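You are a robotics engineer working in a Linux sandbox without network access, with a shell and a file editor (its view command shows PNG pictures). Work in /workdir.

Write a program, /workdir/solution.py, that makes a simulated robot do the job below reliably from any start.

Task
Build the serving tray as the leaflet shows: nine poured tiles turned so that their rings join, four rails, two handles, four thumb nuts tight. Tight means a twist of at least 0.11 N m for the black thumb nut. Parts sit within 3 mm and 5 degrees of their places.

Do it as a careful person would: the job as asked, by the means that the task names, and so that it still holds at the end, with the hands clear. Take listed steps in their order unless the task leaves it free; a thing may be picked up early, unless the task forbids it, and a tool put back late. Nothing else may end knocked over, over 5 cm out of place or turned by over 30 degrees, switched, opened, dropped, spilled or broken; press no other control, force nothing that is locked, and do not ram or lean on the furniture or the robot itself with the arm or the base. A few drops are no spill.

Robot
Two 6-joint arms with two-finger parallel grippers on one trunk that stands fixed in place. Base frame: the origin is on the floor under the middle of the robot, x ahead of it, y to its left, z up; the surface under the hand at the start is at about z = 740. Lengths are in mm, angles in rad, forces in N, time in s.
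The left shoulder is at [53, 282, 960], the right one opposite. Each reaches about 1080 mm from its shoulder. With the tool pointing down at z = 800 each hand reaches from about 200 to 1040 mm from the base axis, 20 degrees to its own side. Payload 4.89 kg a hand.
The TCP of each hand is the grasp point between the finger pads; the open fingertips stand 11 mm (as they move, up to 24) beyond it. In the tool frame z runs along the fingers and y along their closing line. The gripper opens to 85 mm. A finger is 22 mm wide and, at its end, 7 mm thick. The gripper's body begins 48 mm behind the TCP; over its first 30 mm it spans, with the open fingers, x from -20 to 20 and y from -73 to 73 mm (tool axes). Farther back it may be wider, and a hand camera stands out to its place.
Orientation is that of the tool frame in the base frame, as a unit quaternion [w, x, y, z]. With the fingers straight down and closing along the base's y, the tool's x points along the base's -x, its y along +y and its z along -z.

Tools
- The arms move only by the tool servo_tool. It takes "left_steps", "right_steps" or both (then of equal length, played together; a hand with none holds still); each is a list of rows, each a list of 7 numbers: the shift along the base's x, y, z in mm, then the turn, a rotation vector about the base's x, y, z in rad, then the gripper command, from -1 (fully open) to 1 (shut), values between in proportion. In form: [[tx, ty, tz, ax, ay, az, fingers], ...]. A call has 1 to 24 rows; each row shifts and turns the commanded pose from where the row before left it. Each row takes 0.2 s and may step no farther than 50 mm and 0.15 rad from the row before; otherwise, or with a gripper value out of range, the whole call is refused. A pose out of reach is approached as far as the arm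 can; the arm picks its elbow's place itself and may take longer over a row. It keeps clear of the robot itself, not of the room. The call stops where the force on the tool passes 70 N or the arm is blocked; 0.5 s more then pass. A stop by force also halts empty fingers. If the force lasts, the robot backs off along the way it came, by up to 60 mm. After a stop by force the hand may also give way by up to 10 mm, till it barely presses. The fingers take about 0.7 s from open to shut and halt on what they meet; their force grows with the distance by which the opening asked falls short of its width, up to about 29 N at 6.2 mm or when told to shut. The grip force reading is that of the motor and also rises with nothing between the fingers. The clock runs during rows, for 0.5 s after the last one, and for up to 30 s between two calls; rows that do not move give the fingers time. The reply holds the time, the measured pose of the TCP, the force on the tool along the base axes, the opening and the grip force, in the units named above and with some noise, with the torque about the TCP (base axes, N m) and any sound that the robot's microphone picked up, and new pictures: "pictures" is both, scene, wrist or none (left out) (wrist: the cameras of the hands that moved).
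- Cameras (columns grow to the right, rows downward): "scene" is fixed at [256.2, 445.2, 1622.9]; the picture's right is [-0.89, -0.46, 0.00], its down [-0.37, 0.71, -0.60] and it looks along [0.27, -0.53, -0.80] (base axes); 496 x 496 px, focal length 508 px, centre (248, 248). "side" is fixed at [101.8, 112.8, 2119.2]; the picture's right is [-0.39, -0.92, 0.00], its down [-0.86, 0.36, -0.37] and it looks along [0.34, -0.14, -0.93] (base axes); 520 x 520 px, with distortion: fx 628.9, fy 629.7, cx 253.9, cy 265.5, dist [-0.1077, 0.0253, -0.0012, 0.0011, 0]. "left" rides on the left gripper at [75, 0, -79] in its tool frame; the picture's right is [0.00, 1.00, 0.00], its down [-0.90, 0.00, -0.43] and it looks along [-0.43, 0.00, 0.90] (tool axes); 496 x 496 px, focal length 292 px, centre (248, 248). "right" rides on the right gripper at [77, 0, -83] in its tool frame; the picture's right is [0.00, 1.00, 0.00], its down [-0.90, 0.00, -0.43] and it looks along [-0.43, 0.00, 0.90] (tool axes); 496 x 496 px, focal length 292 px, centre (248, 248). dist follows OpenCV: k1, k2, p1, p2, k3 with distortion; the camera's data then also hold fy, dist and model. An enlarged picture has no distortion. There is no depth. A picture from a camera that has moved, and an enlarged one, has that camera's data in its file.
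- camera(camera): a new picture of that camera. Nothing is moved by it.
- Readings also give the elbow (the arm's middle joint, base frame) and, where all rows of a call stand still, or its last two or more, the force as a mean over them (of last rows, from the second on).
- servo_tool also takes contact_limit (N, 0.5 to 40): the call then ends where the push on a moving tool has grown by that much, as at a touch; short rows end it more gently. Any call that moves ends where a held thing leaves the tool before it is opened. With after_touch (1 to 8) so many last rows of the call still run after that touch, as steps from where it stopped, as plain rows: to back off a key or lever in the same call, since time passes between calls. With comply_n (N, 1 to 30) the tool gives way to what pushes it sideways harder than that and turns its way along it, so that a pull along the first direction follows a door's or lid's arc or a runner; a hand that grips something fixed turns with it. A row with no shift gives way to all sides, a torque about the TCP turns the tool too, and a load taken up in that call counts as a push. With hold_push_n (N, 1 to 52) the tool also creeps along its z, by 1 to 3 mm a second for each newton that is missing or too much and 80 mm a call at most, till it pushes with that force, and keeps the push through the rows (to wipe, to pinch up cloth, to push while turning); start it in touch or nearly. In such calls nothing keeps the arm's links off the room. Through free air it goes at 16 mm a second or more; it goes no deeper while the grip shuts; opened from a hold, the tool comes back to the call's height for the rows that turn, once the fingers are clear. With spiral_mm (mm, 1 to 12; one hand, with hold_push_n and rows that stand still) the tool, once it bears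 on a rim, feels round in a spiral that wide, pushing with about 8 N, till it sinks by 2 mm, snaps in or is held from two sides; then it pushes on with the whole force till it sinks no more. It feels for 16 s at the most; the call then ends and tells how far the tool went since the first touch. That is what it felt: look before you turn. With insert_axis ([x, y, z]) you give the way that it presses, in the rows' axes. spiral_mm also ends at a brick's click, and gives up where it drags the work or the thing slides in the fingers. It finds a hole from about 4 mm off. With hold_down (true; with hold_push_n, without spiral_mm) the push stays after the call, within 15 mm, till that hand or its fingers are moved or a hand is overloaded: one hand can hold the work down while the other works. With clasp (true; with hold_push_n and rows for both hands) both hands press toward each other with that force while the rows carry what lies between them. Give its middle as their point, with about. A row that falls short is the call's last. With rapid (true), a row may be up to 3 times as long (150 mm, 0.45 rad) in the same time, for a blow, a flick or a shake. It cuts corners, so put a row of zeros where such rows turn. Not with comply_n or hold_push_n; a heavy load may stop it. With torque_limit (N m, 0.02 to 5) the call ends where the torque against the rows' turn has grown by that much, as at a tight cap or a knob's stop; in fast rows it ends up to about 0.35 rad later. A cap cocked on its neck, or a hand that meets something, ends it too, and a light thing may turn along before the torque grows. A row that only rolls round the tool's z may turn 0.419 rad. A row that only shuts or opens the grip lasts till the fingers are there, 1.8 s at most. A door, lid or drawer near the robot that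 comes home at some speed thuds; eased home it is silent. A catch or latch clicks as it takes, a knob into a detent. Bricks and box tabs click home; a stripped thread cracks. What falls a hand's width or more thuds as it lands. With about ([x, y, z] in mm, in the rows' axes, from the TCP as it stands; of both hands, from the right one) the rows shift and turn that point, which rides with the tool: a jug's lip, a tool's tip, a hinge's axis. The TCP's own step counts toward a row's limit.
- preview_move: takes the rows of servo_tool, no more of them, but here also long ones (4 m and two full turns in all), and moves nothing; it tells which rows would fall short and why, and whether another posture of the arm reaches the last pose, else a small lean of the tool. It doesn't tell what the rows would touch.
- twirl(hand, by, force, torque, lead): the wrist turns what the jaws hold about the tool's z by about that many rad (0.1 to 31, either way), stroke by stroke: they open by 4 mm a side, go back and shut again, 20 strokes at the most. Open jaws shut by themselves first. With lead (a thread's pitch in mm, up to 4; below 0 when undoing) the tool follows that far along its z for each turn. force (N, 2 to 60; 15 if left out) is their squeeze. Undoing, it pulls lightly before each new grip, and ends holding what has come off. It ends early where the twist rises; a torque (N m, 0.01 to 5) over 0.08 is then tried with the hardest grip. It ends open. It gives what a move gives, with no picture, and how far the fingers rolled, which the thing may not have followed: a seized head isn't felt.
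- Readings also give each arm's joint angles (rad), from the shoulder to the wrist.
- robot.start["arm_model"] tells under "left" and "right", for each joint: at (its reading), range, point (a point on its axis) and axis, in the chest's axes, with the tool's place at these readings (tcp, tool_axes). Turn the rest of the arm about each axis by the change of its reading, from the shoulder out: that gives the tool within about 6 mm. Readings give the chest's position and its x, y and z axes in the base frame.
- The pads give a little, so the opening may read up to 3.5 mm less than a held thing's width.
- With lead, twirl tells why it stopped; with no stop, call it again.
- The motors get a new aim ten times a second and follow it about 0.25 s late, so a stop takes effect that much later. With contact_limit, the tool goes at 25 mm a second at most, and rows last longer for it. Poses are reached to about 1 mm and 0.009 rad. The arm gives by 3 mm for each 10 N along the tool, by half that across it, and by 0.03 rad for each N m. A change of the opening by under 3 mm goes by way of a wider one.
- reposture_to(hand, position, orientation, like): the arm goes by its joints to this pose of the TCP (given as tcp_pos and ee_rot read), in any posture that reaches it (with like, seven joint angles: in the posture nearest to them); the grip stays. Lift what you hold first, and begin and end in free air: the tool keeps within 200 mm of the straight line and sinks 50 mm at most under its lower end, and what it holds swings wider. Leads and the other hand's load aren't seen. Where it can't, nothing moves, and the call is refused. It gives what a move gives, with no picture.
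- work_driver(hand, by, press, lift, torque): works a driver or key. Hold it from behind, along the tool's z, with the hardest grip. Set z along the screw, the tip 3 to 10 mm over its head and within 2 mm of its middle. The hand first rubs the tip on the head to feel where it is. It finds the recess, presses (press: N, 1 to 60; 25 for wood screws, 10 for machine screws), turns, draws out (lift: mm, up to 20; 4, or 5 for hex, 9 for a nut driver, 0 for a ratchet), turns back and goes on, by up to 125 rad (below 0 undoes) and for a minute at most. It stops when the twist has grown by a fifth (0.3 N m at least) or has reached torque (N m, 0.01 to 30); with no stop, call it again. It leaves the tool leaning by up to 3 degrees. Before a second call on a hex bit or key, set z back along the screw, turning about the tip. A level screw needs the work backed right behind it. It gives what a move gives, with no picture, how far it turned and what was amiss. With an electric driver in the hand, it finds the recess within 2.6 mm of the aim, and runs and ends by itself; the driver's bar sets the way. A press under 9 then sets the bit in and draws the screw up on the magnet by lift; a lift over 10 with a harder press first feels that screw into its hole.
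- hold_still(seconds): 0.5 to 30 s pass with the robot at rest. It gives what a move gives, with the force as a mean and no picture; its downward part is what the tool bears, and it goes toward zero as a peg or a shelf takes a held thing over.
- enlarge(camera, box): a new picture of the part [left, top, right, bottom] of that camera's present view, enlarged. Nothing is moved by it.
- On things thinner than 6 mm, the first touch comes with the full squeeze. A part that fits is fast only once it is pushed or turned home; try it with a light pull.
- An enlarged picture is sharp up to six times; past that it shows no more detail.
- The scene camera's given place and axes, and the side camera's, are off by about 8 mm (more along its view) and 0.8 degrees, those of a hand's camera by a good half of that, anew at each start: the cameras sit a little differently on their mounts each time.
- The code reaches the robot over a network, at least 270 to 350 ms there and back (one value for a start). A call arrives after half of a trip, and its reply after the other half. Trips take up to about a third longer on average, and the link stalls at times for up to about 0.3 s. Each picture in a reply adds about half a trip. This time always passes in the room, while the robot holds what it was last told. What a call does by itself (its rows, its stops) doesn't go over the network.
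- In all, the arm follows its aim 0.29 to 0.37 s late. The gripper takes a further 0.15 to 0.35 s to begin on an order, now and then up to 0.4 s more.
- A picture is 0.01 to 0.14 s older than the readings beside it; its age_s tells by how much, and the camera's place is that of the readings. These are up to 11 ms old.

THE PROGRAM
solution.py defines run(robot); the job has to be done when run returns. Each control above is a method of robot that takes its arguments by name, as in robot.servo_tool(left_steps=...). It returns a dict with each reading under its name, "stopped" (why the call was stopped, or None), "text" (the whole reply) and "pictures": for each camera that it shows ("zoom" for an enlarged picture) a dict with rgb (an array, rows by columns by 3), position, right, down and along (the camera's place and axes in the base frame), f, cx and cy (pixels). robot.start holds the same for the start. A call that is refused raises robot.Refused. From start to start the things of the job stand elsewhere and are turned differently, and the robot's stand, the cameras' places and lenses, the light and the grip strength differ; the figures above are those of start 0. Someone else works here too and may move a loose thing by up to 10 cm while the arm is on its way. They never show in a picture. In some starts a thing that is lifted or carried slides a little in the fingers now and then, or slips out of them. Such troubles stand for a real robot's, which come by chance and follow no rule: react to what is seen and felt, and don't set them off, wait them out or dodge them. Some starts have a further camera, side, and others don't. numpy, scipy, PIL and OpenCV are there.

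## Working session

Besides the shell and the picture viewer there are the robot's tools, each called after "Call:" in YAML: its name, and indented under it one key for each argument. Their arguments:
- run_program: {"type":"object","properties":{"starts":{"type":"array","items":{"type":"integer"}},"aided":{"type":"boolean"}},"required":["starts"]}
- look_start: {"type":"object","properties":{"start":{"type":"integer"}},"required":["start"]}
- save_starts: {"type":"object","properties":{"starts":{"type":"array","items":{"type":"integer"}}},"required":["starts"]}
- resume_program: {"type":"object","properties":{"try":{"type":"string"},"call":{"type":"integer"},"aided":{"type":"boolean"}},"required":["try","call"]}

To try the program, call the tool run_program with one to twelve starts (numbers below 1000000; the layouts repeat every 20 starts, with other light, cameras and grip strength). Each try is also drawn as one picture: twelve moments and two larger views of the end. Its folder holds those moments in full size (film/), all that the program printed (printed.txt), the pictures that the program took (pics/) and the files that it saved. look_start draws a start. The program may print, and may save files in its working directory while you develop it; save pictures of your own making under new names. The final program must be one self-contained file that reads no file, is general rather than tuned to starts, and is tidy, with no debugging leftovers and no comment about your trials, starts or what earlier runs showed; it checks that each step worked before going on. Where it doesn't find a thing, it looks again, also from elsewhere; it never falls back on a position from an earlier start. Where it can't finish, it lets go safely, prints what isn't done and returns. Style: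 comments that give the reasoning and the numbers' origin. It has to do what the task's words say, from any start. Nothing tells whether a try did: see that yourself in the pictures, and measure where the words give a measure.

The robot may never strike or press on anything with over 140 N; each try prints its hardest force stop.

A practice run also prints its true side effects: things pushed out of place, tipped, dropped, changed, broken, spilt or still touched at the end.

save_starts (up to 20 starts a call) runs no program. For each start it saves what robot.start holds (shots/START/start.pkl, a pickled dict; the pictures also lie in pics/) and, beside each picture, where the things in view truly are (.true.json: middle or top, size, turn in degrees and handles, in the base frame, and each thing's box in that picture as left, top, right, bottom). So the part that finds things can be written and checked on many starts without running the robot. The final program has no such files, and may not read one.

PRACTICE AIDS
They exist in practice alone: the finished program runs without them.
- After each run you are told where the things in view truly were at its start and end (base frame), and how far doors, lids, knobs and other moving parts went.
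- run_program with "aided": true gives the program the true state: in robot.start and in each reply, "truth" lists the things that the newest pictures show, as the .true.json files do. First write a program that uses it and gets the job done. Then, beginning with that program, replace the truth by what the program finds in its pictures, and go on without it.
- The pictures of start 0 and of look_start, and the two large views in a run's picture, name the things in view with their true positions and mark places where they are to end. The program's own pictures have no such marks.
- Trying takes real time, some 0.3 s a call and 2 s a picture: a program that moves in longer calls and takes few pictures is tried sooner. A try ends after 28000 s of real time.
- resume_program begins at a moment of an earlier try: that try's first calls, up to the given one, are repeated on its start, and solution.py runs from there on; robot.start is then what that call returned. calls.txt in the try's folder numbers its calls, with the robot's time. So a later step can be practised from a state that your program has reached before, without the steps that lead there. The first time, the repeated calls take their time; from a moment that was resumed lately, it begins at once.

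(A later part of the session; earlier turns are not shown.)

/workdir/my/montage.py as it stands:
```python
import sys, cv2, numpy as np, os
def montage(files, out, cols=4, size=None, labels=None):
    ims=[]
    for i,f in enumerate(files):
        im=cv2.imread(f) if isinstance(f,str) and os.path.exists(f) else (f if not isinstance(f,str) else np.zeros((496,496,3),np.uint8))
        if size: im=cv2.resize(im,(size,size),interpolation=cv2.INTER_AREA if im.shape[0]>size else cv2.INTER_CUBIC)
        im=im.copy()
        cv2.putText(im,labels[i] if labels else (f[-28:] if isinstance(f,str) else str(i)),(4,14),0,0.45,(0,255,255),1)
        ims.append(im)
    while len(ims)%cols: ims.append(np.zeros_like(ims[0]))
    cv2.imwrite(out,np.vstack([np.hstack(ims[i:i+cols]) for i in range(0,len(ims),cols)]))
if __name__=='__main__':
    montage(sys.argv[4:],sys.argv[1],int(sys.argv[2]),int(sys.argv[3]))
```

```bash
cd /workdir && cat src/b_parts.py
```

```text
# ---------------------------------------------------------------- the parts

PITCH = 53.0
STUD = 91.0
BOARD = 12.0
STUD_TIP = 32.0
RIB_OUTLINE = np.array([[1.0, 0.0], [1.0, 1.8], [0.3, 3.4]])

COLOURS = {"table": (120, 120, 120), "white": (155, 165, 185), "gold": (145, 120, 40), "teal": (20, 100, 115),
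           "blue": (30, 50, 145), "navy": (22, 28, 65), "walnut": (82, 58, 58), "brass": (135, 102, 28),
           "black": (26, 28, 33)}
RINGS = ((8, "white"), (30, "gold"), (35.5, "white"), (60.5, "teal"), (67, "white"), (79, "teal"),
         (93, "blue"), (99, "white"), (999, "navy"))


class Kind:
    """A sort of part. Its origin is the middle of its underside, and x runs along it."""

    def __init__(self, name, half, height, turns, tips, opening, colour=None, cell=None, end_height=None):
        self.name, self.half, self.height = name, np.array(half, float), height
        self.turns, self.tips, self.opening = turns, tips, opening
        self.colour, self.cell = colour, cell
        self.end_height = height if end_height is None else end_height
        self.long = half[0] > half[1]

    def covers(self, points, margin=0.0):
        if self is NUT:
            return np.hypot(points[..., 0], points[..., 1]) <= self.half[0] + margin
        return (np.abs(points[..., :2]) <= self.half + margin).all(-1)

    def top(self, points):
        return np.where(np.abs(points[..., 0]) > 2 * STUD - 101, self.end_height, self.height)

    def paint(self, points):
        """The tones seen from above at the points, with bare table all round."""
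        if self.cell is None:
            rgb = np.array(COLOURS[self.colour])
        else:
            radius = np.linalg.norm(points[..., :2] + PITCH * np.array(self.cell), axis=-1)
            ring = np.searchsorted([r for r, _ in RINGS], radius)
            rgb = np.array([COLOURS[name] for _, name in RINGS])[ring]
        return tone(np.where(self.covers(points)[..., None], rgb, COLOURS["table"]))

    @functools.cache
    def pattern(self, step, margin=6.0):
        """A raster of points on and around the part, and their tones as a camera would blur them."""
        points = plane_points(np.eye(4), *(self.half + margin), step)
        shifts = plane_points(np.eye(4), 1.8, 1.8, 0.6).reshape(-1, 3)
        tones = np.mean([self.paint(points + shift) for shift in shifts], 0)
        points[..., 2] = self.top(points)
        return points, tones

    @functools.cache
    def rim(self):
        """Points on the edges of the upper face, and the directions that lead out of it there."""
        around = np.linspace(0, 2 * np.pi, 16 if self.long else 32, endpoint=False)
        circle = np.stack([np.cos(around), np.sin(around), 0 * around], 1)
        if self is NUT:
            points, normals = circle * self.half[0], circle
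        else:
            marks = []
            for axis in (0, 1):
                span = self.half[1 - axis] - (7.5 if self is HANDLE else 2.5)
                for along in np.linspace(-span, span, max(int(span / 2), 5)):
                    for sign in (-1, 1):
                        normal = sign * np.eye(3)[axis]
                        marks.append((normal * self.half[axis] + along * np.eye(3)[1 - axis], normal))
            if self.long:
                marks += [(3.6 * d + [sign * STUD, 0, 0], -d) for sign in (-1, 1) for d in circle]
            points, normals = map(np.array, zip(*marks))
        return points + np.outer(self.top(points), UP), normals


MIDDLE = Kind("middle tile", (25, 25), 10, 4, 4.0, 62, cell=(0, 0))
EDGE = Kind("edge tile", (25, 25), 10, 1, 4.0, 62, cell=(1, 0))
CORNER = Kind("corner tile", (25, 25), 10, 1, 6.0, 62, cell=(1, 1))
LOW_RAIL = Kind("lower rail", (101, 10), 18, 2, 11.0, 30, "walnut", end_height=9)
HIGH_RAIL = Kind("upper rail", (101, 10), 18, 2, 11.0, 30, "walnut")
HANDLE = Kind("handle", (101, 10), 4, 2, 24.0, 26, "brass")
NUT = Kind("thumb nut", (11, 11), 10, 1, 3.0, 34, "black")
KINDS = (MIDDLE, EDGE, CORNER, LOW_RAIL, HIGH_RAIL, HANDLE, NUT)


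def likeness(view, kind, T, margin=6.0):
    """Correlation (1 at best) between the picture and a part lying at T, and the picture's contrast."""
    points, tones = kind.pattern(1.5, margin)
    seen = view.sample(apply(T, points), view.tones)
    # Where a flank of the part faces the camera, the rim beyond it shows that flank, not the table.
    eye = apply(inverse(T), view.eye)
    foot = points + (eye - points) * (points[..., 2:] / (points[..., 2:] - eye[2]))
    known = np.isfinite(seen[..., 0])
    if known.mean() < 0.9:
        return 0.0, 0.0
    known &= kind.covers(points) | ~kind.covers(foot)
    seen, tones = seen[known] - seen[known].mean(0), tones[known] - tones[known].mean(0)
    product = (seen * tones).sum()
    return product / np.sqrt((seen ** 2).sum() * (tones ** 2).sum() + 1e-9), product / (tones ** 2).sum()


def climb(view, kind, T, first=3.0, last=0.5):
    """Slides and turns T to where the likeness is best."""
    moves = np.eye(6)[[0, 1] if kind is NUT else [0, 1, 5]] / [1, 1, 1, 1, 1, kind.half[0]]
    best, size = likeness(view, kind, T)[0], first
    while size >= last:
        trials = [nudged(T, move * size * sign) for move in moves for sign in (-1, 1)]
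        scores = [likeness(view, kind, trial)[0] for trial in trials]
        if max(scores) > best:
            best, T = max(scores), trials[np.argmax(scores)]
        else:
            size /= 2
    return best, T


class Part:
    def __init__(self, kind, T, score):
        self.kind, self.T, self.score = kind, T, score

    def overlaps(self, other):
        """Whether the two cannot both be there: a middle point of one lies in the other."""
        return any(b.kind.covers(apply(inverse(b.T) @ a.T, np.outer([-0.5, 0, 0.5], [a.kind.half[0], 0, 0]))).any()
                   for a, b in ((self, other), (other, self)))


def without_doubles(parts):
    kept = []
    for part in sorted(parts, key=lambda p: -p.score):
        if not any(part.overlaps(other) for other in kept):
            kept.append(part)
    return kept


def find_parts(view, centre, radius, kinds=KINDS):
    """The parts lying on the level of centre, within about that radius of it."""
    step, hits = 3.0, []
    blurred = cv2.GaussianBlur(view.tones, (0, 0), 1.0 * view.f / (view.eye[2] - centre[2]))
    for i, yaw in enumerate(np.radians(np.arange(0, 90, 3.75))):
        points = plane_points(pose(centre + 8 * UP, yaw), radius, radius, step)
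        image = view.sample(points, blurred)
        image = np.where(np.isnan(image), np.nanmedian(image[::4, ::4], axis=(0, 1)), image)
        for kind in kinds:
            # Only long parts need the fine steps in heading; both sorts of rail look alike at this size.
            if (i % 3 and not kind.long) or (i and kind is NUT) or (kind is LOW_RAIL and HIGH_RAIL in kinds):
                continue
            for quarter in range(1 if kind is NUT else 4 // kind.turns):
                model = np.ascontiguousarray(np.rot90(kind.pattern(step)[1], quarter))
                match = cv2.matchTemplate(image, model, cv2.TM_CCOEFF_NORMED)
                peaks = (match > 0.55) & (match == cv2.dilate(match, np.ones((7, 7), np.uint8)))
                for row, col in np.argwhere(peaks):
                    place = points[row + model.shape[0] // 2, col + model.shape[1] // 2] - 8 * UP
                    hits.append(Part(kind, pose(place, yaw + quarter * np.pi / 2), match[row, col]))
    parts = []
    for kind in kinds:
        for hit in without_doubles([h for h in hits if h.kind is kind and likeness(view, kind, h.T)[1] > 0.2]):
            for sort in (LOW_RAIL, HIGH_RAIL) if kind is HIGH_RAIL else (kind,):
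                score, T = climb(view, sort, hit.T)
                if score > 0.6 and likeness(view, sort, T)[1] > 0.3:
                    parts.append(Part(sort, T, score))
    return without_doubles(parts)


def rim_marks(view, T, points, normals, reach):
    """The pixel of the sharpest change of colour across each rim point, and which points have one."""
    step = 0.1 if reach < 2.5 else 0.2
    across = np.arange(-reach - 4 * step, reach + 4.5 * step, step)
    lines = points[:, None] + normals[:, None] * across[:, None]
    sideways = np.cross(UP, normals)[:, None, None] * np.linspace(-0.6, 0.6, 5)[:, None]
    rgb = view.sample(apply(T, lines[:, :, None] + sideways)).mean(2)
    change = gaussian_filter1d(rgb, 2, axis=1, order=1, mode="nearest") / step
    # Shadows change only the lightness, so that counts for less than the colour.
    unit = (rgb + 8) / np.linalg.norm(rgb + 8, axis=-1, keepdims=True)
    change -= 0.6 * unit * (change * unit).sum(-1, keepdims=True)
    strength = np.nan_to_num(np.linalg.norm(change, axis=-1))
    best = np.argmax(strength * np.exp(-0.5 * (across / reach) ** 2), 1)
    n = np.arange(len(points))
    found = (strength[n, best] > 4) & (np.abs(across[best]) <= reach) & np.isfinite(rgb).all((1, 2))
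    return view.project(apply(T, lines[n, best])), found


def fit_rim(views, T, rim, spread, reaches=(3, 1.5, 0.8), pivot=None):
    """Refines the pose T on the rim. `spread` is how far it may be off along and about the pivot's axes.

    Returns the pose and, for each rim point, whether the picture has an edge right there.
    """
    points, normals = rim
    pivot = T if pivot is None else pivot
    relative, x = inverse(pivot) @ T, np.zeros(6)

    def errors(x):
        moved = nudged(pivot, x * spread) @ relative
        return np.array([((view.on_plane(pixels, moved, points[:, 2]) - points) * normals).sum(1) * found
                         for view, (pixels, found) in zip(views, marks)])

    for reach in reaches:
        marks = [rim_marks(view, nudged(pivot, x * spread) @ relative, points, normals, reach) for view in views]
        soft = 0.15 * reach

        def cost(x):
            return np.r_[np.sign(e := errors(x).ravel()) * soft * np.sqrt(np.log1p((e / soft) ** 2)), 0.2 * x]

        x = least_squares(cost, x, diff_step=None, xtol=1e-4, ftol=1e-4).x
    good = (np.abs(errors(x)) < 0.3) & np.array([found for _, found in marks])
    return nudged(pivot, x * spread) @ relative, good.any(0)


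# ---------------------------------------------------------------- the base

def find_grid(view, centre, radius):
    """Coarse pose of the base, with a score: the best match of its 3 x 3 grid among thin dark lines."""
    step, best = 2.0, (0.0, None)
    points = plane_points(pose(centre), radius, radius, step)
    light = np.nan_to_num(view.sample(points, cv2.GaussianBlur(view.rgb.max(-1), (0, 0), 0.7)))
    closed = cv2.morphologyEx(light, cv2.MORPH_CLOSE, np.ones((5, 5), np.uint8))
    lines = cv2.GaussianBlur(np.minimum((closed - light) / (closed + 10), 0.4), (0, 0), 1.2)
    for yaw in np.radians(np.arange(-45, 45, 2.5)):
        local = np.abs(plane_points(pose(yaw=-yaw), 112, 112, step)[..., :2])
        off = np.abs(wrap(local - PITCH / 2, PITCH)).min(-1)
        model = (np.exp(-off ** 2 / 18) * (local.max(-1) < 1.5 * PITCH + 3)).astype(np.float32)
        _, score, _, (col, row) = cv2.minMaxLoc(cv2.matchTemplate(lines, model, cv2.TM_CCOEFF_NORMED))
        if score > best[0]:
            best = score, pose(points[row + len(model) // 2, col + len(model) // 2], yaw)
    return best


def rib_marks(view, base, reach, filled=()):
    """Both edges of the bare ribs where they show near their expected places: (axis, offset, pixels)."""
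    across = np.arange(-reach, reach + 0.01, 0.1)
    marks = []
    for axis, line, cell in np.ndindex(2, 4, 3):
        if any((c[axis] in (line - 2, line - 1)) and c[1 - axis] == cell - 1 for c in filled):
            continue
        offset = (line - 1.5) * PITCH
        for along in (cell - 1 + np.linspace(-0.3, 0.3, 4)) * PITCH:
            local = np.zeros((len(across), 5, 3))
            local[..., axis], local[..., 1 - axis] = offset + across[:, None], along + np.linspace(-2, 2, 5)
            red = view.sample(apply(base, local))[..., 0].mean(1)
            if np.isnan(red).any():
                continue
            first = last = np.argmin(gaussian_filter1d(red, 5))
            dark, wood = red[first], min(red[:5].mean(), red[-5:].mean())
            if wood < 1.6 * dark + 10:
                continue
            level = (dark + wood) / 2
            while first > 0 and red[first] < level:
                first -= 1
            while last < len(red) - 1 and red[last] < level:
                last += 1
            edges = np.zeros((2, 3))
            edges[:, 1 - axis] = along
            edges[0, axis] = offset + across[first] + 0.1 * (red[first] - level) / (red[first] - red[first + 1])
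            edges[1, axis] = offset + across[last] - 0.1 * (red[last] - level) / (red[last] - red[last - 1])
            if edges[1, axis] - edges[0, axis] < 5:
                marks.append((axis, offset, *view.project(apply(base, edges)).ravel()))
    return np.array(marks).reshape(-1, 6)


def rib_errors(view, base, marks):
    """How far (mm) the ribs' middles are seen from where that base pose puts them."""
    axis, n = marks[:, 0].astype(int), np.arange(len(marks))
    eye = apply(inverse(base), view.eye)
    error = 0
    for sign, pixels in ((-1, marks[:, 2:4]), (1, marks[:, 4:6])):
        seen = view.on_plane(pixels, base)[n, axis]
        slope = (seen - eye[axis]) / eye[2]
        # On the far side of a rib the outline is its top, not its foot.
        outline = (RIB_OUTLINE[:, 0] + sign * slope[:, None] * RIB_OUTLINE[:, 1]).max(1)
        error = error + (seen - marks[:, 1] - sign * outline) / 2
    return error


def fit_ribs(views, base, reaches, filled=(), height=False, mount=None):
    """Refines the base's pose on its ribs; if asked, also its height and the camera's mount.

    Returns the pose, the mount, and the least number of marks that agree in any view and direction.
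    """
    x = np.r_[base[:3, 3], yaw_of(base), np.zeros(6) if mount is None else mount]
    free = np.array([True, True, height, True] + [mount is not None] * 6)
    scale = np.array([1, 1, 1, 0.01, 1, 1, 1, 0.01, 0.01, 0.01])

    def errors(values):
        x[free] = values
        if mount is not None:
            for view in views:
                view.set_mount(x[4:])
        return [rib_errors(view, pose(x[:3], x[3]), m) for view, m in zip(views, marks)]

    for reach in reaches:
        marks = [rib_marks(view, pose(x[:3], x[3]), reach, filled) for view in views]
        start = x[free]
        # A weak pull toward the start keeps a fit on few marks from wandering.
        fit = least_squares(lambda v: np.concatenate(errors(v) + [(v - start) / scale[free] / 100]), start,
                            loss="soft_l1", f_scale=0.15, x_scale=scale[free])
        final = errors(fit.x)
    good = min((np.abs(e[m[:, 0] == axis]) < 0.45).sum() for e, m in zip(final, marks) for axis in (0, 1))
    return pose(x[:3], x[3]), x[4:], good
```

```bash
cd /workdir && cat src/c_table.py src/dev.py src/x5.py my/lg.py
```

```text
# ---------------------------------------------------------------- what stands in the way

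class Table:
    """A map of the table: where it is bare, the leaflets and the wall behind, and other people's things."""

    STEP = 3.0
    CLUTTER = 60.0
    WALL = 195.0
    LEAN = np.radians(30)
    BOARD_TOP = 270.0

    def __init__(self, z):
        self.z = z
        self.points = plane_points(pose([660, 0, z]), 510, 690, self.STEP)
        self.x, self.y = self.points[:, 0, 0], self.points[0, :, 1]
        self.seen, self.bare, self.paper = (np.zeros(self.points.shape[:2], bool) for _ in range(3))
        self.foot, self.boards = None, np.zeros(len(self.y), bool)
        self.clutter = np.full(self.seen.shape, 999.0, np.float32)

    def add(self, view, table_tone):
        tones = view.sample(self.points, cv2.GaussianBlur(view.tones, (0, 0), 1.2)) - table_tone
        # Against the table, paper is about 0.15 bluer than red; the table itself varies by 0.05.
        cool = tones[..., 1] - tones[..., 0]
        glare = view.sample(self.points).max(-1) > 250
        self.seen |= np.isfinite(cool)
        self.bare |= (np.abs(cool) < 0.075) & (np.abs(tones[..., 0]) < 0.06) | glare & (np.abs(cool) < 0.14)
        self.paper |= (cool > 0.09) & (cool < 0.3) & (tones[..., 2] > -0.3)

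    def find_foot(self):
        """Finds the line on which the leaflets stand: behind it much more of the table's width is paper."""
        width = (self.paper & ~self.bare).sum(1) * self.STEP
        rise = np.convolve(width, np.r_[np.ones(4), -np.ones(4)] / 4, "same")
        if rise.max() > 120:
            self.foot = self.x[np.argmax(rise)] - self.STEP
        return self.foot is not None

    def finish(self, outlines):
        """Works out the obstacles. What lies within the outlines (pose, half sizes) belongs to the job."""
        ours = np.zeros_like(self.seen)
        for T, half in outlines:
            ours |= (np.abs(apply(inverse(T), self.points)[..., :2]) < np.add(half, 10)).all(-1)
        taken = self.seen & ~self.bare & ~ours
        front = (self.x > self.foot - 450) & (self.x < self.foot - 10)
        self.left = self.y[(self.bare[front].sum(0) * self.STEP > 150).nonzero()[0].max()]
        self.front = self.x[(self.bare.sum(1) * self.STEP > 300).nonzero()[0].min()]
        back = (self.x > self.foot + 15) & (self.x < self.foot + 160)
        boards = (taken[back].sum(0) > self.bare[back].sum(0)) & (self.y < self.left)
        self.boards = cv2.morphologyEx(boards.astype(np.uint8), cv2.MORPH_OPEN, np.ones((9, 1))).ravel() > 0
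        taken &= ((self.x > self.front + 10) & (self.x < self.foot - 10))[:, None]
        taken &= (self.y < self.left - 10)
        taken = cv2.morphologyEx(taken.astype(np.uint8), cv2.MORPH_OPEN, np.ones((5, 5)))
        taken[:, self.y > self.left + 70] = 1
        self.clutter = cv2.distanceTransform(1 - taken, cv2.DIST_L2, 5) * self.STEP - self.STEP

    def cell(self, points):
        return [(points[..., 0] - self.x[0]) / self.STEP, (points[..., 1] - self.y[0]) / self.STEP]

    def beside_boards(self, y):
        return np.abs(np.subtract.outer(y, self.y[self.boards])).min(-1, initial=999) - self.STEP

    def gap_to_tall(self, points):
        """Least distance from the points to the leaflets, taken as solid wedges, and to the wall."""
        depth, height = points[:, 0] - self.foot, points[:, 2] - self.z
        to_board = np.maximum.reduce([height * np.sin(self.LEAN) - depth * np.cos(self.LEAN),
                                      height - self.BOARD_TOP, self.beside_boards(points[:, 1])])
        return min(to_board.min(), self.WALL - depth.max())

    def gap_to_clutter(self, points):
        beside = map_coordinates(self.clutter, self.cell(points), order=1, mode="nearest")
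        return np.maximum(beside, points[:, 2] - self.z - self.CLUTTER).min()

    def holds(self, point):
        """Whether a part could lie there, so that it is not a printed one or a thing on the next table."""
        x, y = point[:2]
        on_board = x > self.foot and self.beside_boards(y) < 0
        return self.front < x < self.foot + self.WALL and y < self.left and not on_board

import pickle, time, traceback
np.set_printoptions(precision=2, suppress=True, linewidth=200)
class Recorder:
    def __init__(s, robot, verbose=False):
        s._r=robot; s.start=robot.start; s.Refused=robot.Refused; s.log=[('start',{},robot.start)]; s.verbose=verbose
    def __getattr__(s, name):
        f=getattr(s._r,name)
        def call(**kw):
            r=f(**kw); s.log.append((name,kw,r)); return r
        return call
    def save(s):
        out=[]
        for n,kw,r in s.log:
            r=dict(r); r['pictures']={k:dict(v,rgb=cv2.imencode('.jpg',v['rgb'],[cv2.IMWRITE_JPEG_QUALITY,97,cv2.IMWRITE_JPEG_SAMPLING_FACTOR,cv2.IMWRITE_JPEG_SAMPLING_FACTOR_444])[1]) for k,v in r.get('pictures',{}).items()}
            out.append((n,kw,r))
        pickle.dump((out,NOTES),open('log.pkl','wb'))
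NOTES=[]
def run(robot):
    rec=Recorder(robot)
    try: experiment(rec)
    except Exception: print(traceback.format_exc())
    finally: rec.save()

REC=[None]
def note(tag,arm,kind,*data): NOTES.append((tag,arm.name,len(REC[0].log)-1,kind.name if kind else None,arm.T.copy(),arm.mount.copy(),*data))
def say(*w): print(f'[{len(REC[0].log)-1}]',*w)
def experiment(robot):
    REC[0]=robot
    job=Job(robot)
    job.prepare()
    job.build()
import pickle, cv2, numpy as np, sys, glob
sys.path.insert(0,'/workdir/my')
from montage import montage
np.set_printoptions(precision=2, suppress=True, linewidth=200)
def loadlog(run):
    log,notes=pickle.load(open(f'/workdir/runs/{run}/log.pkl','rb'))
    return log,notes
def pic(log,i,name=None):
    ps=log[i][2]['pictures']; p=ps[name] if name else list(ps.values())[0]
    return dict(p,rgb=cv2.imdecode(p['rgb'],1))
def bgr(a): return np.ascontiguousarray(np.clip(np.nan_to_num(a),0,255).astype(np.uint8)[:,:,::-1])
def ortho(view,T,hx,hy,step,grid=5,gain=1.3,label=''):
    from a_core import plane_points
    im=bgr(view.sample(plane_points(T,hx,hy,step))*gain)
    n0=round(hx/step); n1=round(hy/step); ov=im.copy()
    if grid:
        for k in np.arange(-int(hx/grid),int(hx/grid)+1)*grid:
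            r=int(round(n0+k/step)); cv2.line(ov,(0,r),(im.shape[1],r),(255,255,0),1); cv2.putText(im,f'{k:g}',(2,r-2),0,.35,(255,255,0),1)
        for k in np.arange(-int(hy/grid),int(hy/grid)+1)*grid:
            c=int(round(n1+k/step)); cv2.line(ov,(c,0),(c,im.shape[0]),(255,255,0),1); cv2.putText(im,f'{k:g}',(c+2,im.shape[0]-3),0,.35,(255,255,0),1)
        im=cv2.addWeighted(im,.75,ov,.25,0)
    cv2.putText(im,label,(30,14),0,.45,(0,255,255),1)
    return im
def grid(ims,out,cols):
    h=max(i.shape[0] for i in ims); w=max(i.shape[1] for i in ims)
    ims=[cv2.copyMakeBorder(i,0,h-i.shape[0],0,w-i.shape[1],0) for i in ims]
    while len(ims)%cols: ims.append(np.zeros_like(ims[0]))
    cv2.imwrite(out,np.vstack([np.hstack(ims[i:i+cols]) for i in range(0,len(ims),cols)]))
sys.path.insert(0,'/workdir/src')
def plot(series,h=150,w=1500,lim=None,label='',marks=()):
    im=np.full((h,w,3),255,np.uint8); series=[np.asarray(s,float) for s in series]
    lo,hi=lim or (min(s.min() for s in series),max(s.max() for s in series))
    Y=lambda v:(h-8-(np.asarray(v)-lo)/(hi-lo+1e-9)*(h-16)).astype(int); n=len(series[0]); X=(50+np.arange(n)*(w-60)/max(n-1,1)).astype(int)
    for v in np.linspace(lo,hi,5): cv2.line(im,(50,int(Y(v))),(w,int(Y(v))),(220,220,220),1); cv2.putText(im,f'{v:.3g}',(2,int(Y(v))+3),0,.35,(0,0,0),1)
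    for i,t in marks: cv2.line(im,(X[i],0),(X[i],h),(200,200,0),1); cv2.putText(im,t,(X[i]+2,h-2),0,.4,(0,0,0),1)
    for s,c in zip(series,[(0,0,255),(0,150,0),(255,0,0),(0,0,0)]):
        p=np.stack([X,Y(s)],1).astype(np.int32); cv2.polylines(im,[p],False,c,1)
        for q in p: cv2.circle(im,tuple(map(int,q)),2,c,-1)
    cv2.putText(im,label,(60,12),0,.45,(0,0,0),1); return im
def tri(obs):
    A=np.zeros((3,3)); b=np.zeros(3)
    for v,uv in obs:
        r=v.rays(np.array(uv,float)); r/=np.linalg.norm(r); M=np.eye(3)-np.outer(r,r); A+=M; b+=M@v.eye
    return np.linalg.solve(A,b)
def survey(r):
    from a_core import View
    log,notes=loadlog(('008' if r<30 else '009')+f'_start{r}'); N=notes[-1]
    return [View(pic(log,n[2]),N[n[1]]) for n in notes[:-1] if n[0]=='survey'],N
```

```bash
cd /workdir && cat src/d_job.py
```

```text
# ---------------------------------------------------------------- the job

QUARTER = np.pi / 2
AROUND = [pose(yaw=i * QUARTER) for i in range(4)]

# The leaflet's steps 2 to 8: each part and its place, seen from the middle of the base's upper face.
STEPS = ([(MIDDLE, pose())]
         + [(EDGE, R @ pose([PITCH, 0, 0])) for R in AROUND]
         + [(CORNER, R @ pose([PITCH, PITCH, 0])) for R in AROUND]
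         + [(LOW_RAIL, pose([s * STUD, 0, 0], QUARTER)) for s in (1, -1)]
         + [(HIGH_RAIL, pose([0, s * STUD, 0])) for s in (-1, 1)]
         + [(HANDLE, pose([0, s * STUD, 18])) for s in (-1, 1)]
         + [(NUT, R @ pose([STUD, STUD, 22])) for R in AROUND])

ON_TABLE = np.array([3, 3, 0.01, 1e-4, 1e-4, 0.05])


def say(*words):
    print(*words)


def held_width(kind):
    return 10 if kind is HANDLE else 2 * kind.half[1]


def grasp_of(kind, angle):
    """The tool's pose in the part's axes, with the fingertips at their height once they have shut."""
    return pose([0, 0, kind.tips + tip_length(held_width(kind))], angle, DOWN)


def box_gap(points, T, half, height):
    """Distance of each point from a box that stands on T."""
    local = apply(inverse(T), points)
    beside = np.linalg.norm(np.maximum(np.abs(local[:, :2]) - half, 0), axis=1)
    return np.maximum(beside, local[:, 2] - height)


class Job:
    def __init__(self, robot):
        self.robot = robot
        self.left, self.right = Arm(robot, "left"), Arm(robot, "right")
        self.arms = (self.right, self.left)
        self.base = self.table = self.active = None
        self.loose, self.done = [], []

    # ---- moving about

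    def park(self, arm):
        arm.set_opening(85)
        self.travel(arm, pose([420, arm.side * 470, 960], axes=DOWN))

    def use(self, arm):
        """Only one arm is over the work at a time."""
        if self.active not in (None, arm):
            self.park(self.active)
        self.active = arm

    def gap_to_tall(self, T, opening=85):
        return self.table.gap_to_tall(apply(T, hand_points(opening)))

    def travel(self, arm, goal, level=None):
        """Goes up to the level, across and down, round the front of the leaflets if they are in the way."""
        if level is None:
            level = (740 if self.table is None else self.table.z) + 120
        ends = [at_height(T, max(T[2, 3], level)) for T in (arm.aim, goal)]
        path = ends
        if self.table is not None and self.table.foot is not None:
            opening = max(arm.width, 42.5 * (1 - arm.fingers))
            needed = min(15, *(self.gap_to_tall(T, opening) - 1 for T in ends))
            if any(self.gap_to_tall(self.between(*ends, t), opening) < needed for t in np.linspace(0, 1, 25)):
                front = [pose([min(0, self.table.foot - 120 - T[0, 3]), 0, 0]) @ T for T in ends]
                path = [ends[0], *front, ends[1]]
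        arm.go(*path, goal)

    @staticmethod
    def between(a, b, t):
        spin = yaw_of(b) - yaw_of(a)
        lean = rotvec(turn(-UP * spin) @ b[:3, :3] @ a[:3, :3].T)
        return pose(a[:3, 3] + t * (b[:3, 3] - a[:3, 3]), t * spin, turn(t * lean) @ a[:3, :3])

    # ---- getting to know the place

    def find_base(self, arm):
        for x, y in ((620, 0), (520, -100), (680, 100)):
            centre = np.array([x, y, 740 + BOARD])
            self.travel(arm, arm.facing(centre, 380, pitch=0.1))
            score, base = find_grid(arm.look_around(), centre, 330)
            if score > 0.45:
                return base
        raise Trouble("the base is not to be found")

    def calibrate(self, arm):
        """Finds how the camera really sits on the hand, from six views of the base's grid."""
        self.use(arm)
        for _ in range(3):
            base, views = self.find_base(arm) if self.base is None else self.base, []
            for yaw, pitch, roll, distance, column in ((0, 0, 0, 260, -0.42), (-60, 25, 0, 230, 0), (0, 5, 20, 240, 0),
                                                       (0, 0, 0, 260, 0.42), (60, -15, 0, 250, 0), (30, 25, -15, 220, 0)):
                angles = np.radians([yaw * arm.side, pitch, roll * arm.side])
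                self.travel(arm, arm.facing(base[:3, 3], distance, *angles, column=column * arm.side), 0)
                views.append(arm.look(corners(base, 88, 88)))
                if len(views) == 1:
                    base = fit_ribs(views, base, (18, 8, 4), height=True)[0]
            base, mount, good = fit_ribs(views, base, (16, 8, 4, 4), height=True, mount=arm.mount)
            if good >= 15:
                self.base, arm.mount = base, mount
                say("calibrated", arm.name, base[:3, 3], np.degrees(yaw_of(base)), mount, good)
                return
            self.base = None
        raise Trouble(f"the {arm.name} camera could not be calibrated")

    def survey(self, arm, shift=0.0):
        """Maps this arm's half of the table from 390 mm above it, front to back."""
        self.use(arm)
        arm.set_opening(85)
        y = self.base[1, 3] + (230 if arm.side > 0 else -290) + shift * arm.side
        found, table_tone = [], None
        for x in (340 + shift, 515 + shift, 690, None):
            if x is None:
                if not self.table.find_foot():
                    break
                x = self.table.foot - 25
            self.travel(arm, arm.over(np.array([x, y, self.table.z]), 390))
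            view = arm.look_around()
            if table_tone is None:
                front = plane_points(pose([self.base[0, 3] - 150, self.base[1, 3], self.table.z]), 100, 200, 4)
                table_tone = np.nanmedian(view.sample(front, view.tones), axis=(0, 1))
            self.table.add(view, table_tone)
            found += find_parts(view, np.array([x + 80, y, self.table.z]), 330)
        return found

    def take_stock(self, found):
        self.loose = [p for p in without_doubles(found) if p.score > 0.7
                      and box_gap(p.T[None, :3, 3], self.base, 101, 99)[0] > 0]
        self.table.finish([(self.base, (101, 101))] + [(p.T, p.kind.half) for p in self.loose])
        self.loose = [p for p in self.loose if self.table.holds(p.T[:3, 3])]
        say("stock", {k.name: [round(float(p.score), 2) for p in self.loose if p.kind is k] for k in KINDS},
            self.table.foot, self.table.left, self.table.front)

    def prepare(self):
        self.park(self.right)
        found = []
        for arm in (self.left, self.right):
            self.calibrate(arm)
            self.table = self.table or Table(self.base[2, 3] - BOARD)
            found += self.survey(arm)
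        self.take_stock(found)

    # ---- the base

    def filled(self):
        return [tuple(np.round(slot[:2, 3] / PITCH).astype(int)) for kind, slot in self.done if kind.cell]

    def tile_rims(self):
        rims = [(apply(slot, kind.rim()[0]), kind.rim()[1] @ slot[:3, :3].T) for kind, slot in self.done if kind.cell]
        return [np.concatenate(both) for both in zip(*rims)]

    def look_at_base(self, arm):
        self.travel(arm, self.viewpoint(arm, self.base[:3, 3], 230))
        view = arm.look(corners(self.base, 105, 105, 10))
        if len(self.filled()) < 9:
            base, _, good = fit_ribs([view], self.base, (5, 4), self.filled())
        else:
            base, good = fit_rim([view], self.base, self.tile_rims(), ON_TABLE, (1.4, 1.0, 0.6))
            good = good.mean()
        say("  base moved", (inverse(self.base) @ base)[:3, 3], np.degrees(yaw_of(base) - yaw_of(self.base)).round(2), good)
        self.base = base
        return view

    def viewpoint(self, arm, point, distance):
        for pitch in (0.15, 0, -0.15, -0.3, -0.45):
            T = arm.facing(point, distance, pitch=pitch)
            if arm.reaches(T) and self.gap_to_tall(T) > 15:
                return T
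        raise Trouble(f"the {arm.name} camera cannot get a view of {point.round()}")

    # ---- planning

    def obstacles(self, but=None):
        """Boxes (pose, half sizes, height) for the loose parts and for the tray as far as it is built."""
        boxes = [(self.base, (101, 101), 0)] + [(self.base @ R @ pose([STUD, STUD, 0]), (3, 3), STUD_TIP) for R in AROUND]
        for kind, T in [(p.kind, p.T) for p in self.loose if p is not but] + [(k, self.base @ s) for k, s in self.done]:
            boxes.append((T, kind.half, kind.height))
            if kind is HANDLE:
                boxes.append((T, (50, 5), 38))
        return boxes

    def room(self, T, opening, but=None):
        """Room (mm) around the hand at that pose. The tall things are given 6 mm more."""
        points = apply(T, hand_points(opening))
        return min(self.table.gap_to_tall(points) - 6, self.table.gap_to_clutter(points),
                   *(box_gap(points, *box).min() for box in self.obstacles(but)))

    def grasps(self, arm, part):
        """The feasible ways to take the part: (cost, angle of the tool against the part)."""
        kind = part.kind
        count = 12 if kind is NUT else 2 if kind.long else 4
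        for angle in np.arange(count) * 2 * np.pi / count:
            T = part.T @ grasp_of(kind, angle)
            if arm.reaches(T) and arm.reaches(raised(T, 70)):
                room = self.room(T, kind.opening, part)
                if room > 1.0:
                    yield 30 / min(room, 15) + abs(yaw_of(T)), angle

    def ways_in(self, arm, kind, slot, angle):
        """The part's poses in its place that the arm can bring about with that grasp: (cost, slot)."""
        if kind is EDGE and abs(wrap(angle, np.pi)) > 0.1:
            return
        count = 12 if kind is NUT else kind.turns
        for spin in np.arange(count) * 2 * np.pi / count:
            T = self.base @ slot @ pose(yaw=spin) @ grasp_of(kind, angle)
            if arm.reaches(T) and arm.reaches(raised(T, 50)) and self.gap_to_tall(T, kind.opening) > 8:
                yield abs(yaw_of(T)), slot @ pose(yaw=spin)

    def plan(self, kind, slots):
        """The best (arm, part, grasp angle, slot, slot as turned) for any loose part of that kind and free slot."""
        plans = []
        for arm in self.arms:
            for part in (p for p in self.loose if p.kind is kind):
                for cost, angle in self.grasps(arm, part):
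                    for slot in slots:
                        for more, turned in self.ways_in(arm, kind, slot, angle):
                            way = np.linalg.norm((self.base @ slot - part.T)[:2, 3]) / 300
                            plans.append((cost + more + way + (arm is not self.active), arm, part, angle, slot, turned))
        return min(plans, key=lambda p: p[0])[1:] if plans else None

    # ---- taking and placing

    def pick(self, arm, part, angle):
        """Takes the part and lifts it. Returns its pose in the tool's axes."""
        kind, grasp = part.kind, grasp_of(part.kind, angle)
        arm.set_opening(kind.opening)
        hover = 16 + (38 if kind is HANDLE else kind.height) - kind.tips
        self.travel(arm, raised(part.T @ grasp, hover))
        view = arm.look(corners(part.T, *(kind.half + 8), kind.height))
        T, good = fit_rim([view], part.T, kind.rim(), ON_TABLE, (4, 2, 1))
        say("  found", kind.name, (inverse(part.T) @ T)[:3, 3], good.mean().round(2), np.round(likeness(view, kind, T), 2))
        note("hover", arm, kind, part.T, T)
        part.T = T
        arm.go(raised(T @ grasp, hover - 8), rest=0)
        if not arm.move(T @ grasp, step=5, contact_limit=5):
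            raise Trouble("the fingers met something on the way down")
        say("  at grasp", (inverse(T @ grasp) @ arm.T)[:3, 3])
        arm.grip(0)
        say("  width", arm.width, arm.force, arm.moment)
        self.loose.remove(part)
        held = inverse(arm.T) @ T
        held[1, 3] = 0
        held[:3, :3] = inverse(grasp)[:3, :3] if kind is not NUT else held[:3, :3]
        self.in_hand(arm, kind, held)
        return held

    def in_hand(self, arm, kind, held):
        T = arm.T @ held
        points = corners(T, *(kind.half + 6), kind.height)
        view = arm.look(points)
        pivot = arm.T @ pose([0, 0, tip_length(held_width(kind)) - 3])
        fit, good = fit_rim([view], T, kind.rim(), np.array([3, 0.5, 2, 0.01, 0.05, 0.01]), (3, 1.5, 0.8), pivot)
        d = inverse(pivot) @ fit @ inverse(T) @ pivot
        say("  in hand", d[:3, 3], np.degrees(rotvec(d[:3, :3])), good.mean().round(2), arm.width)
        note("held", arm, kind, T, fit)
        return inverse(arm.T) @ fit

    def carry(self, arm, kind, held, goal):
        """Carries the part to that pose, 12 mm above whatever it passes over."""
        below = -apply(at_height(arm.T, 0) @ held, [0, 0, 0])[2]
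        top = self.table.z + BOARD + STUD_TIP + (30 if any(k is HANDLE for k, _ in self.done) else 0)
        self.travel(arm, goal @ inverse(held), top + 20 + below)

    def place(self, arm, kind, held, slot):
        target = self.base @ slot
        entry = 4.5 if kind.cell else STUD_TIP + 1.5 - slot[2, 3]
        entry += 7.0 if kind is CORNER else 0
        self.carry(arm, kind, held, raised(target, entry + 8))
        self.in_hand(arm, kind, held)
        keys = apply(held, [[-STUD, 0, 0], [STUD, 0, 0]] if kind.long else corners(np.eye(4), 20, 20))
        goal = target @ inverse(held)
        arm.go(raised(goal, entry), rest=2)
        off = arm.settle(raised(goal, entry), keys, 0.5)
        say("  settled", round(off, 2))
        if kind is NUT:
            return self.screw_on(arm, goal, entry)
        free = arm.move(raised(goal, -1.5), step=2, contact_limit=3)
        say("  down", free, (inverse(goal) @ arm.T)[:3, 3] * [1, 1, -1], arm.force, arm.moment)
        arm.grip(held_width(kind) + 8)

    def screw_on(self, arm, goal, entry):
        free = arm.move(raised(goal, entry - 6), step=1, contact_limit=3)
        say("  down", free, (inverse(goal) @ arm.T)[:3, 3] * [1, 1, -1], arm.force, arm.moment)
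        for i in range(5):
            reply = arm.read(self.robot.twirl(hand=arm.name, by=25, force=15, torque=0.18, lead=1.0))
            say("  twirl", (inverse(goal) @ arm.T)[:3, 3] * [1, 1, -1], np.degrees(yaw_of(arm.T)), arm.width, arm.stopped, "|", reply["text"].split("chest axes")[1][55:])
            arm.aim = arm.T
            arm.set_opening(arm.width)
            arm.look(corners(goal @ pose([0, 0, 20]), 25, 25))
            if arm.stopped or (inverse(goal) @ arm.T)[2, 3] > -0.7:
                break

    def build(self):
        todo = list(STEPS)
        while todo:
            kind = todo[0][0]
            plan = self.plan(kind, [slot for k, slot in todo if k is kind])
            if plan is None:
                raise Trouble(f"no way to bring a {kind.name} to its place")
            arm, part, angle, slot, turned = plan
            say(kind.name, arm.name, part.T[:3, 3], np.degrees(yaw_of(part.T) + angle).round(), "->", slot[:2, 3], np.degrees(yaw_of(self.base @ turned) + angle).round())
            if arm is not self.active or not self.done:
                self.use(arm)
                self.look_at_base(arm)
            if not kind.cell:
                for s in ([0] if kind is NUT else [-STUD, STUD]):
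                    tip = at_height(self.base @ slot @ pose([s, 0, 0]), self.base[2, 3] + STUD_TIP)
                    self.travel(arm, arm.over(tip[:3, 3], 165))
                    arm.look(corners(tip, 12, 12))
                    note("stud", arm, kind, tip, tip)
            held = self.pick(arm, part, angle)
            self.place(arm, kind, held, turned)
            todo = [(k, s) for k, s in todo if s is not slot]
            self.done.append((kind, slot))
            view = self.look_at_base(arm)
            T, good = fit_rim([view], self.base @ slot, kind.rim(), np.array([1.5, 1.5, 1.5, 0.03, 0.03, 0.03]), (1.4, 1, 0.6))
            d = inverse(self.base @ slot) @ T
            note("placed", arm, kind, self.base @ slot, T)
            say("  placed", d[:3, 3], np.degrees(rotvec(d[:3, :3])), good.mean().round(2), np.round(likeness(view, kind, T, 0.0), 2))
        self.park(self.active)
```

View /workdir/runs/010_start0/film.png

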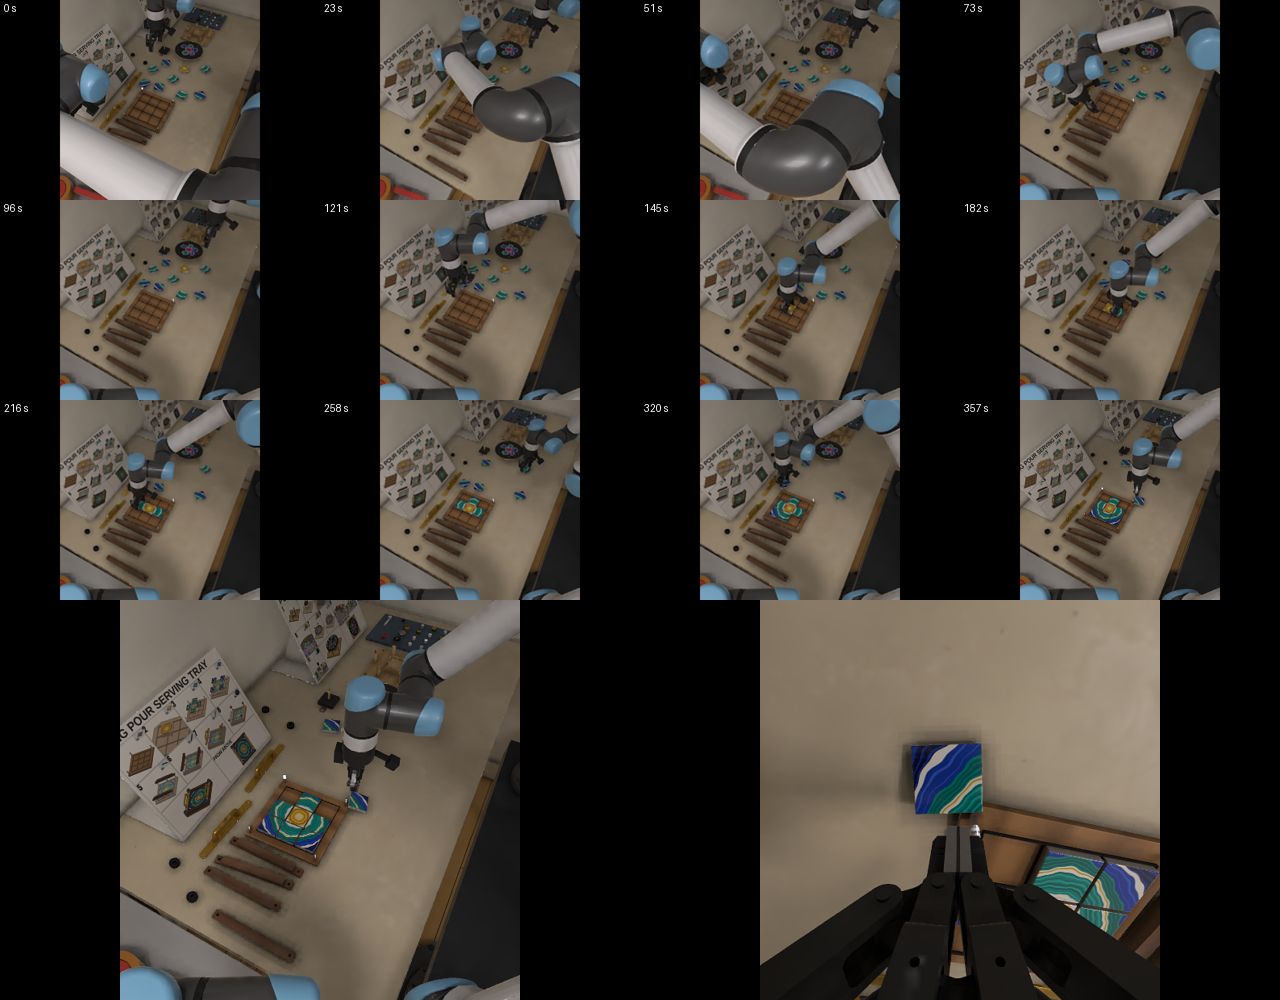

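```bash
cd /workdir && cat runs/010_start0/printed.txt | cut -c1-220; tail -20 runs/010_start0/calls.txt | cut -c1-250
```

```text
[15] calibrated left [579.05 -55.07 752.27] 2.1326801235197963 [  1.34   2.62 -15.84   0.01  -0.01   0.01] 43
[36] calibrated right [579.61 -55.51 752.27] 2.14032104852998 [ 0.27  1.11 -1.28 -0.    0.01 -0.  ] 45
[44] stock {'middle tile': [0.89], 'edge tile': [0.88, 0.88, 0.87, 0.87], 'corner tile': [0.87, 0.86, 0.83, 0.81], 'lower rail': [], 'upper rail': [], 'handle': [0.92, 0.89], 'thumb nut': [0.94, 0.93, 0.88, 0.88]} 801.0 
[44] middle tile right [ 542.22 -420.73  740.27] 19.0 -> [0. 0.] 2.0
[46]   base moved [-0.31 -0.02  0.  ] -0.02 48
[48]   found middle tile [ 0.04  1.   -0.  ] 0.73 [0.82 0.72]
[50]   at grasp [-0.58  0.32 -0.93]
[51]   width 50.2 [-0.33  0.34  0.24] [-0.02  0.01  0.06]
[52]   in hand [-0.85 -0.24  1.06] [-0.13  0.23 -0.22] 0.91 50.2
[54]   in hand [-0.68 -0.18  0.9 ] [-0.03  0.12 -0.02] 0.91 50.2
[56]   settled 0.49
[57]   down False [0.64 0.65 0.21] [ 0.34 -0.1   2.95] [ 0.03 -0.02  0.04]
[60]   base moved [ 0.08 -0.16  0.  ] 0.0 40
[60]   placed [-0.53  0.39  0.83] [-0.19 -0.32 -0.15] 1.0 [0.68 1.03]
[60] edge tile right [ 564.23 -310.04  740.27] 341.0 -> [-53.   0.] 2.0
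[62]   found edge tile [ 0.59 -0.27 -0.  ] 0.5 [0.79 0.85]
[64]   at grasp [-1.46 -0.07  0.17]
[65]   width 49.9 [-0.37 -0.04  0.46] [0.05 0.03 0.01]
[66]   in hand [-0.82  0.25  1.89] [ 0.01 -0.47 -0.14] 0.98 49.9
[68]   in hand [-0.7  -0.12  1.82] [ 0.07 -0.4  -0.19] 1.0 49.9
[77]   settled 0.72
[78]   down False [-0.04 -0.38  2.1 ] [-1.   2.1 -0.1] [ 0.07 -0.02 -0.01]
[81]   base moved [-0.12 -0.02  0.  ] 0.02 32
[81]   placed [ 0.04 -0.16  0.31] [0.12 1.4  0.09] 1.0 [0.75 0.89]
[81] edge tile right [ 472.5  -223.26  740.27] 90.0 -> [53.  0.] 2.0
[83]   found edge tile [ 0.76  0.17 -0.  ] 0.45 [0.53 0.26]
[85]   at grasp [ 0.51  0.52 -0.23]
[86]   width 50.6 [0.02 0.12 0.28] [ 0.02  0.01 -0.02]
[87]   in hand [-2.57 -0.68  3.15] [-0.22 -0.98  0.34] 0.89 50.6
[89]   in hand [-1.94 -0.05  1.49] [-0.37 -0.39  0.49] 0.93 50.6
[95]   settled 0.48
[96]   down False [ 0.02 -0.04  2.2 ] [-0.4 -0.7  0.1] [-0.01  0.04  0.04]
[99]   base moved [0.15 0.05 0.  ] 0.0 24
[99]   placed [-0.5   0.01  0.86] [-0.15  1.12  0.  ] 1.0 [0.75 1.07]
[99] edge tile right [ 707.77 -326.96  740.27] 323.0 -> [ -0. -53.] 92.0
[101]   found edge tile [ 1.07 -1.02 -0.  ] 0.43 [0.81 0.85]
[103]   at grasp [-0.49  0.15 -0.73]
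[104]   width 49.9 [-0.34 -0.01  1.56] [0.   0.02 0.03]
[105]   in hand [-1.32  0.22  1.89] [-0.24 -0.53 -0.07] 0.95 49.9
[107]   in hand [-1.55 -0.5   2.48] [ 0.28 -1.19 -0.1 ] 0.84 49.9
[109]   settled 0.39
[110]   down False [ 0.46 -0.52  3.1 ] [-0.3  0.2  0.3] [-0.02 -0.01 -0.02]
[113]   base moved [ 0.32 -0.07  0.  ] -0.01 20
[113]   placed [-0.43 -0.23  1.06] [0.28 0.31 0.01] 1.0 [0.77 1.42]
[113] edge tile right [ 428.31 -478.23  740.27] 341.0 -> [ 0. 53.] 272.0
[115]   found edge tile [ 0.49 -0.15 -0.  ] 0.5 [0.77 0.84]
[117]   at grasp [ 0.04 -0.96  0.57]
[118]   width 49.9 [-0.08 -0.19  0.12] [ 0.02 -0.02 -0.01]
[119]   in hand [-1.3   0.1   1.89] [ 0.06 -0.53 -0.24] 0.98 49.9
[121]   in hand [-0.65  0.47  1.55] [ 0.04 -0.31 -0.23] 0.91 49.9
[126]   settled 0.4
[127]   down False [ 0.51 -0.25  1.  ] [-0.7  0.1  0.1] [ 0.    0.04 -0.04]
[130]   base moved [-0.37  0.26  0.  ] 0.0 16
[130]   placed [0.35 0.   0.48] [-0.27  1.43 -0.07] 1.0 [0.73 0.67]
[130] corner tile right [ 609.59 -220.14  740.27] 21.0 -> [53. 53.] 2.0
[132]   found corner tile [ 1.78  2.75 -0.  ] 0.55 [0.63 0.58]
[134]   at grasp [-0.17  0.4   0.07]
[135]   width 49.9 [0.09 0.36 0.27] [-0.01  0.01  0.  ]
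[136]   in hand [-0.77 -0.42  1.6 ] [-0.06 -0.01  0.04] 0.98 49.9
[138]   in hand [-1.31 -0.13  1.88] [-0.18 -0.11 -0.11] 0.95 49.9
[141]   settled 0.4
[142]   down False [0.14 0.64 4.  ] [0.7 0.6 0.5] [-0.04 -0.03  0.  ]
[145]   base moved [ 0.14 -0.02  0.  ] -0.0 12
[145]   placed [-0.64  0.28 -0.19] [-0.61  0.63  0.14] 1.0 [0.57 0.53]
[145] corner tile right [ 697.93 -205.26  740.27] 355.0 -> [-53.  53.] 362.0
[147]   found corner tile [ 3.25  2.52 -0.  ] 0.45 [0.59 0.55]
[149]   at grasp [-0.21 -1.19  0.87]
[150]   width 49.9 [ 0.01 -0.07  0.09] [ 0.04 -0.03  0.01]
[151]   in hand [-0.86 -0.35  1.97] [ 0.19 -0.04 -0.19] 0.95 49.9
[153]   in hand [-1.36 -0.28  1.65] [-0.04 -0.64 -0.09] 0.89 49.9
[159]   settled 0.28
[160]   down False [ 0.08 -0.1   4.5 ] [0.3 0.8 1.4] [-0.02 -0.01 -0.02]
[163]   base moved [ 0.08 -0.16  0.  ] 0.04 8
[163]   placed [ 0.13  0.36 -0.79] [-0.27 -0.12  0.01] 1.0 [0.53 0.38]
[163] corner tile right [ 384.54 -266.47  740.27] 39.0 -> [-53. -53.] 2.0
[165]   found corner tile [ 2.94  1.3  -0.  ] 0.52 [0.56 0.5 ]
[167]   at grasp [-0.29  0.31 -0.63]
[168]   width 50.1 [0.29 0.17 0.01] [ 0.01  0.   -0.05]
[169]   in hand [-1.62 -0.33  1.86] [ 0.07  0.18 -0.24] 0.95 50.1
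Traceback (most recent call last):
  File "solution.py", line 990, in run
    try: experiment(rec)
         ~~~~~~~~~~^^^^^
  File "solution.py", line 1001, in experiment
    job.build()
    ~~~~~~~~~^^
  File "solution.py", line 961, in build
    self.place(arm, kind, held, turned)
    ~~~~~~~~~~^^^^^^^^^^^^^^^^^^^^^^^^^
  File "solution.py", line 917, in place
    self.carry(arm, kind, held, raised(target, entry + 8))
    ~~~~~~~~~~^^^^^^^^^^^^^^^^^^^^^^^^^^^^^^^^^^^^^^^^^^^^
  File "solution.py", line 911, in carry
    self.travel(arm, goal @ inverse(held), top + 20 + below)
    ~~~~~~~~~~~^^^^^^^^^^^^^^^^^^^^^^^^^^^^^^^^^^^^^^^^^^^^^
  File "solution.py", line 716, in travel
    arm.go(*path, goal)
    ~~~~~~^^^^^^^^^^^^^
  File "solution.py", line 218, in go
    raise Trouble(f"the {self.name} arm was stopped: {self.stopped}")
<run_path>.Trouble: the right arm was stopped: stopped in row 8 (right hand): the held thing left the tool; the commanded pose is now the measured one

151 320.6 s enlarge
152 324.4 s servo_tool
153 324.7 s enlarge
154 326.6 s servo_tool
155 328.3 s servo_tool
156 330.0 s servo_tool
157 331.8 s servo_tool
158 333.5 s servo_tool
159 335.3 s servo_tool
160 337.3 s servo_tool
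161 339.5 s servo_tool
162 342.5 s servo_tool
163 342.8 s enlarge
164 347.5 s servo_tool
165 347.9 s enlarge
166 349.3 s servo_tool
167 351.5 s servo_tool
168 353.8 s servo_tool
169 354.1 s enlarge
170 356.8 s servo_tool
```

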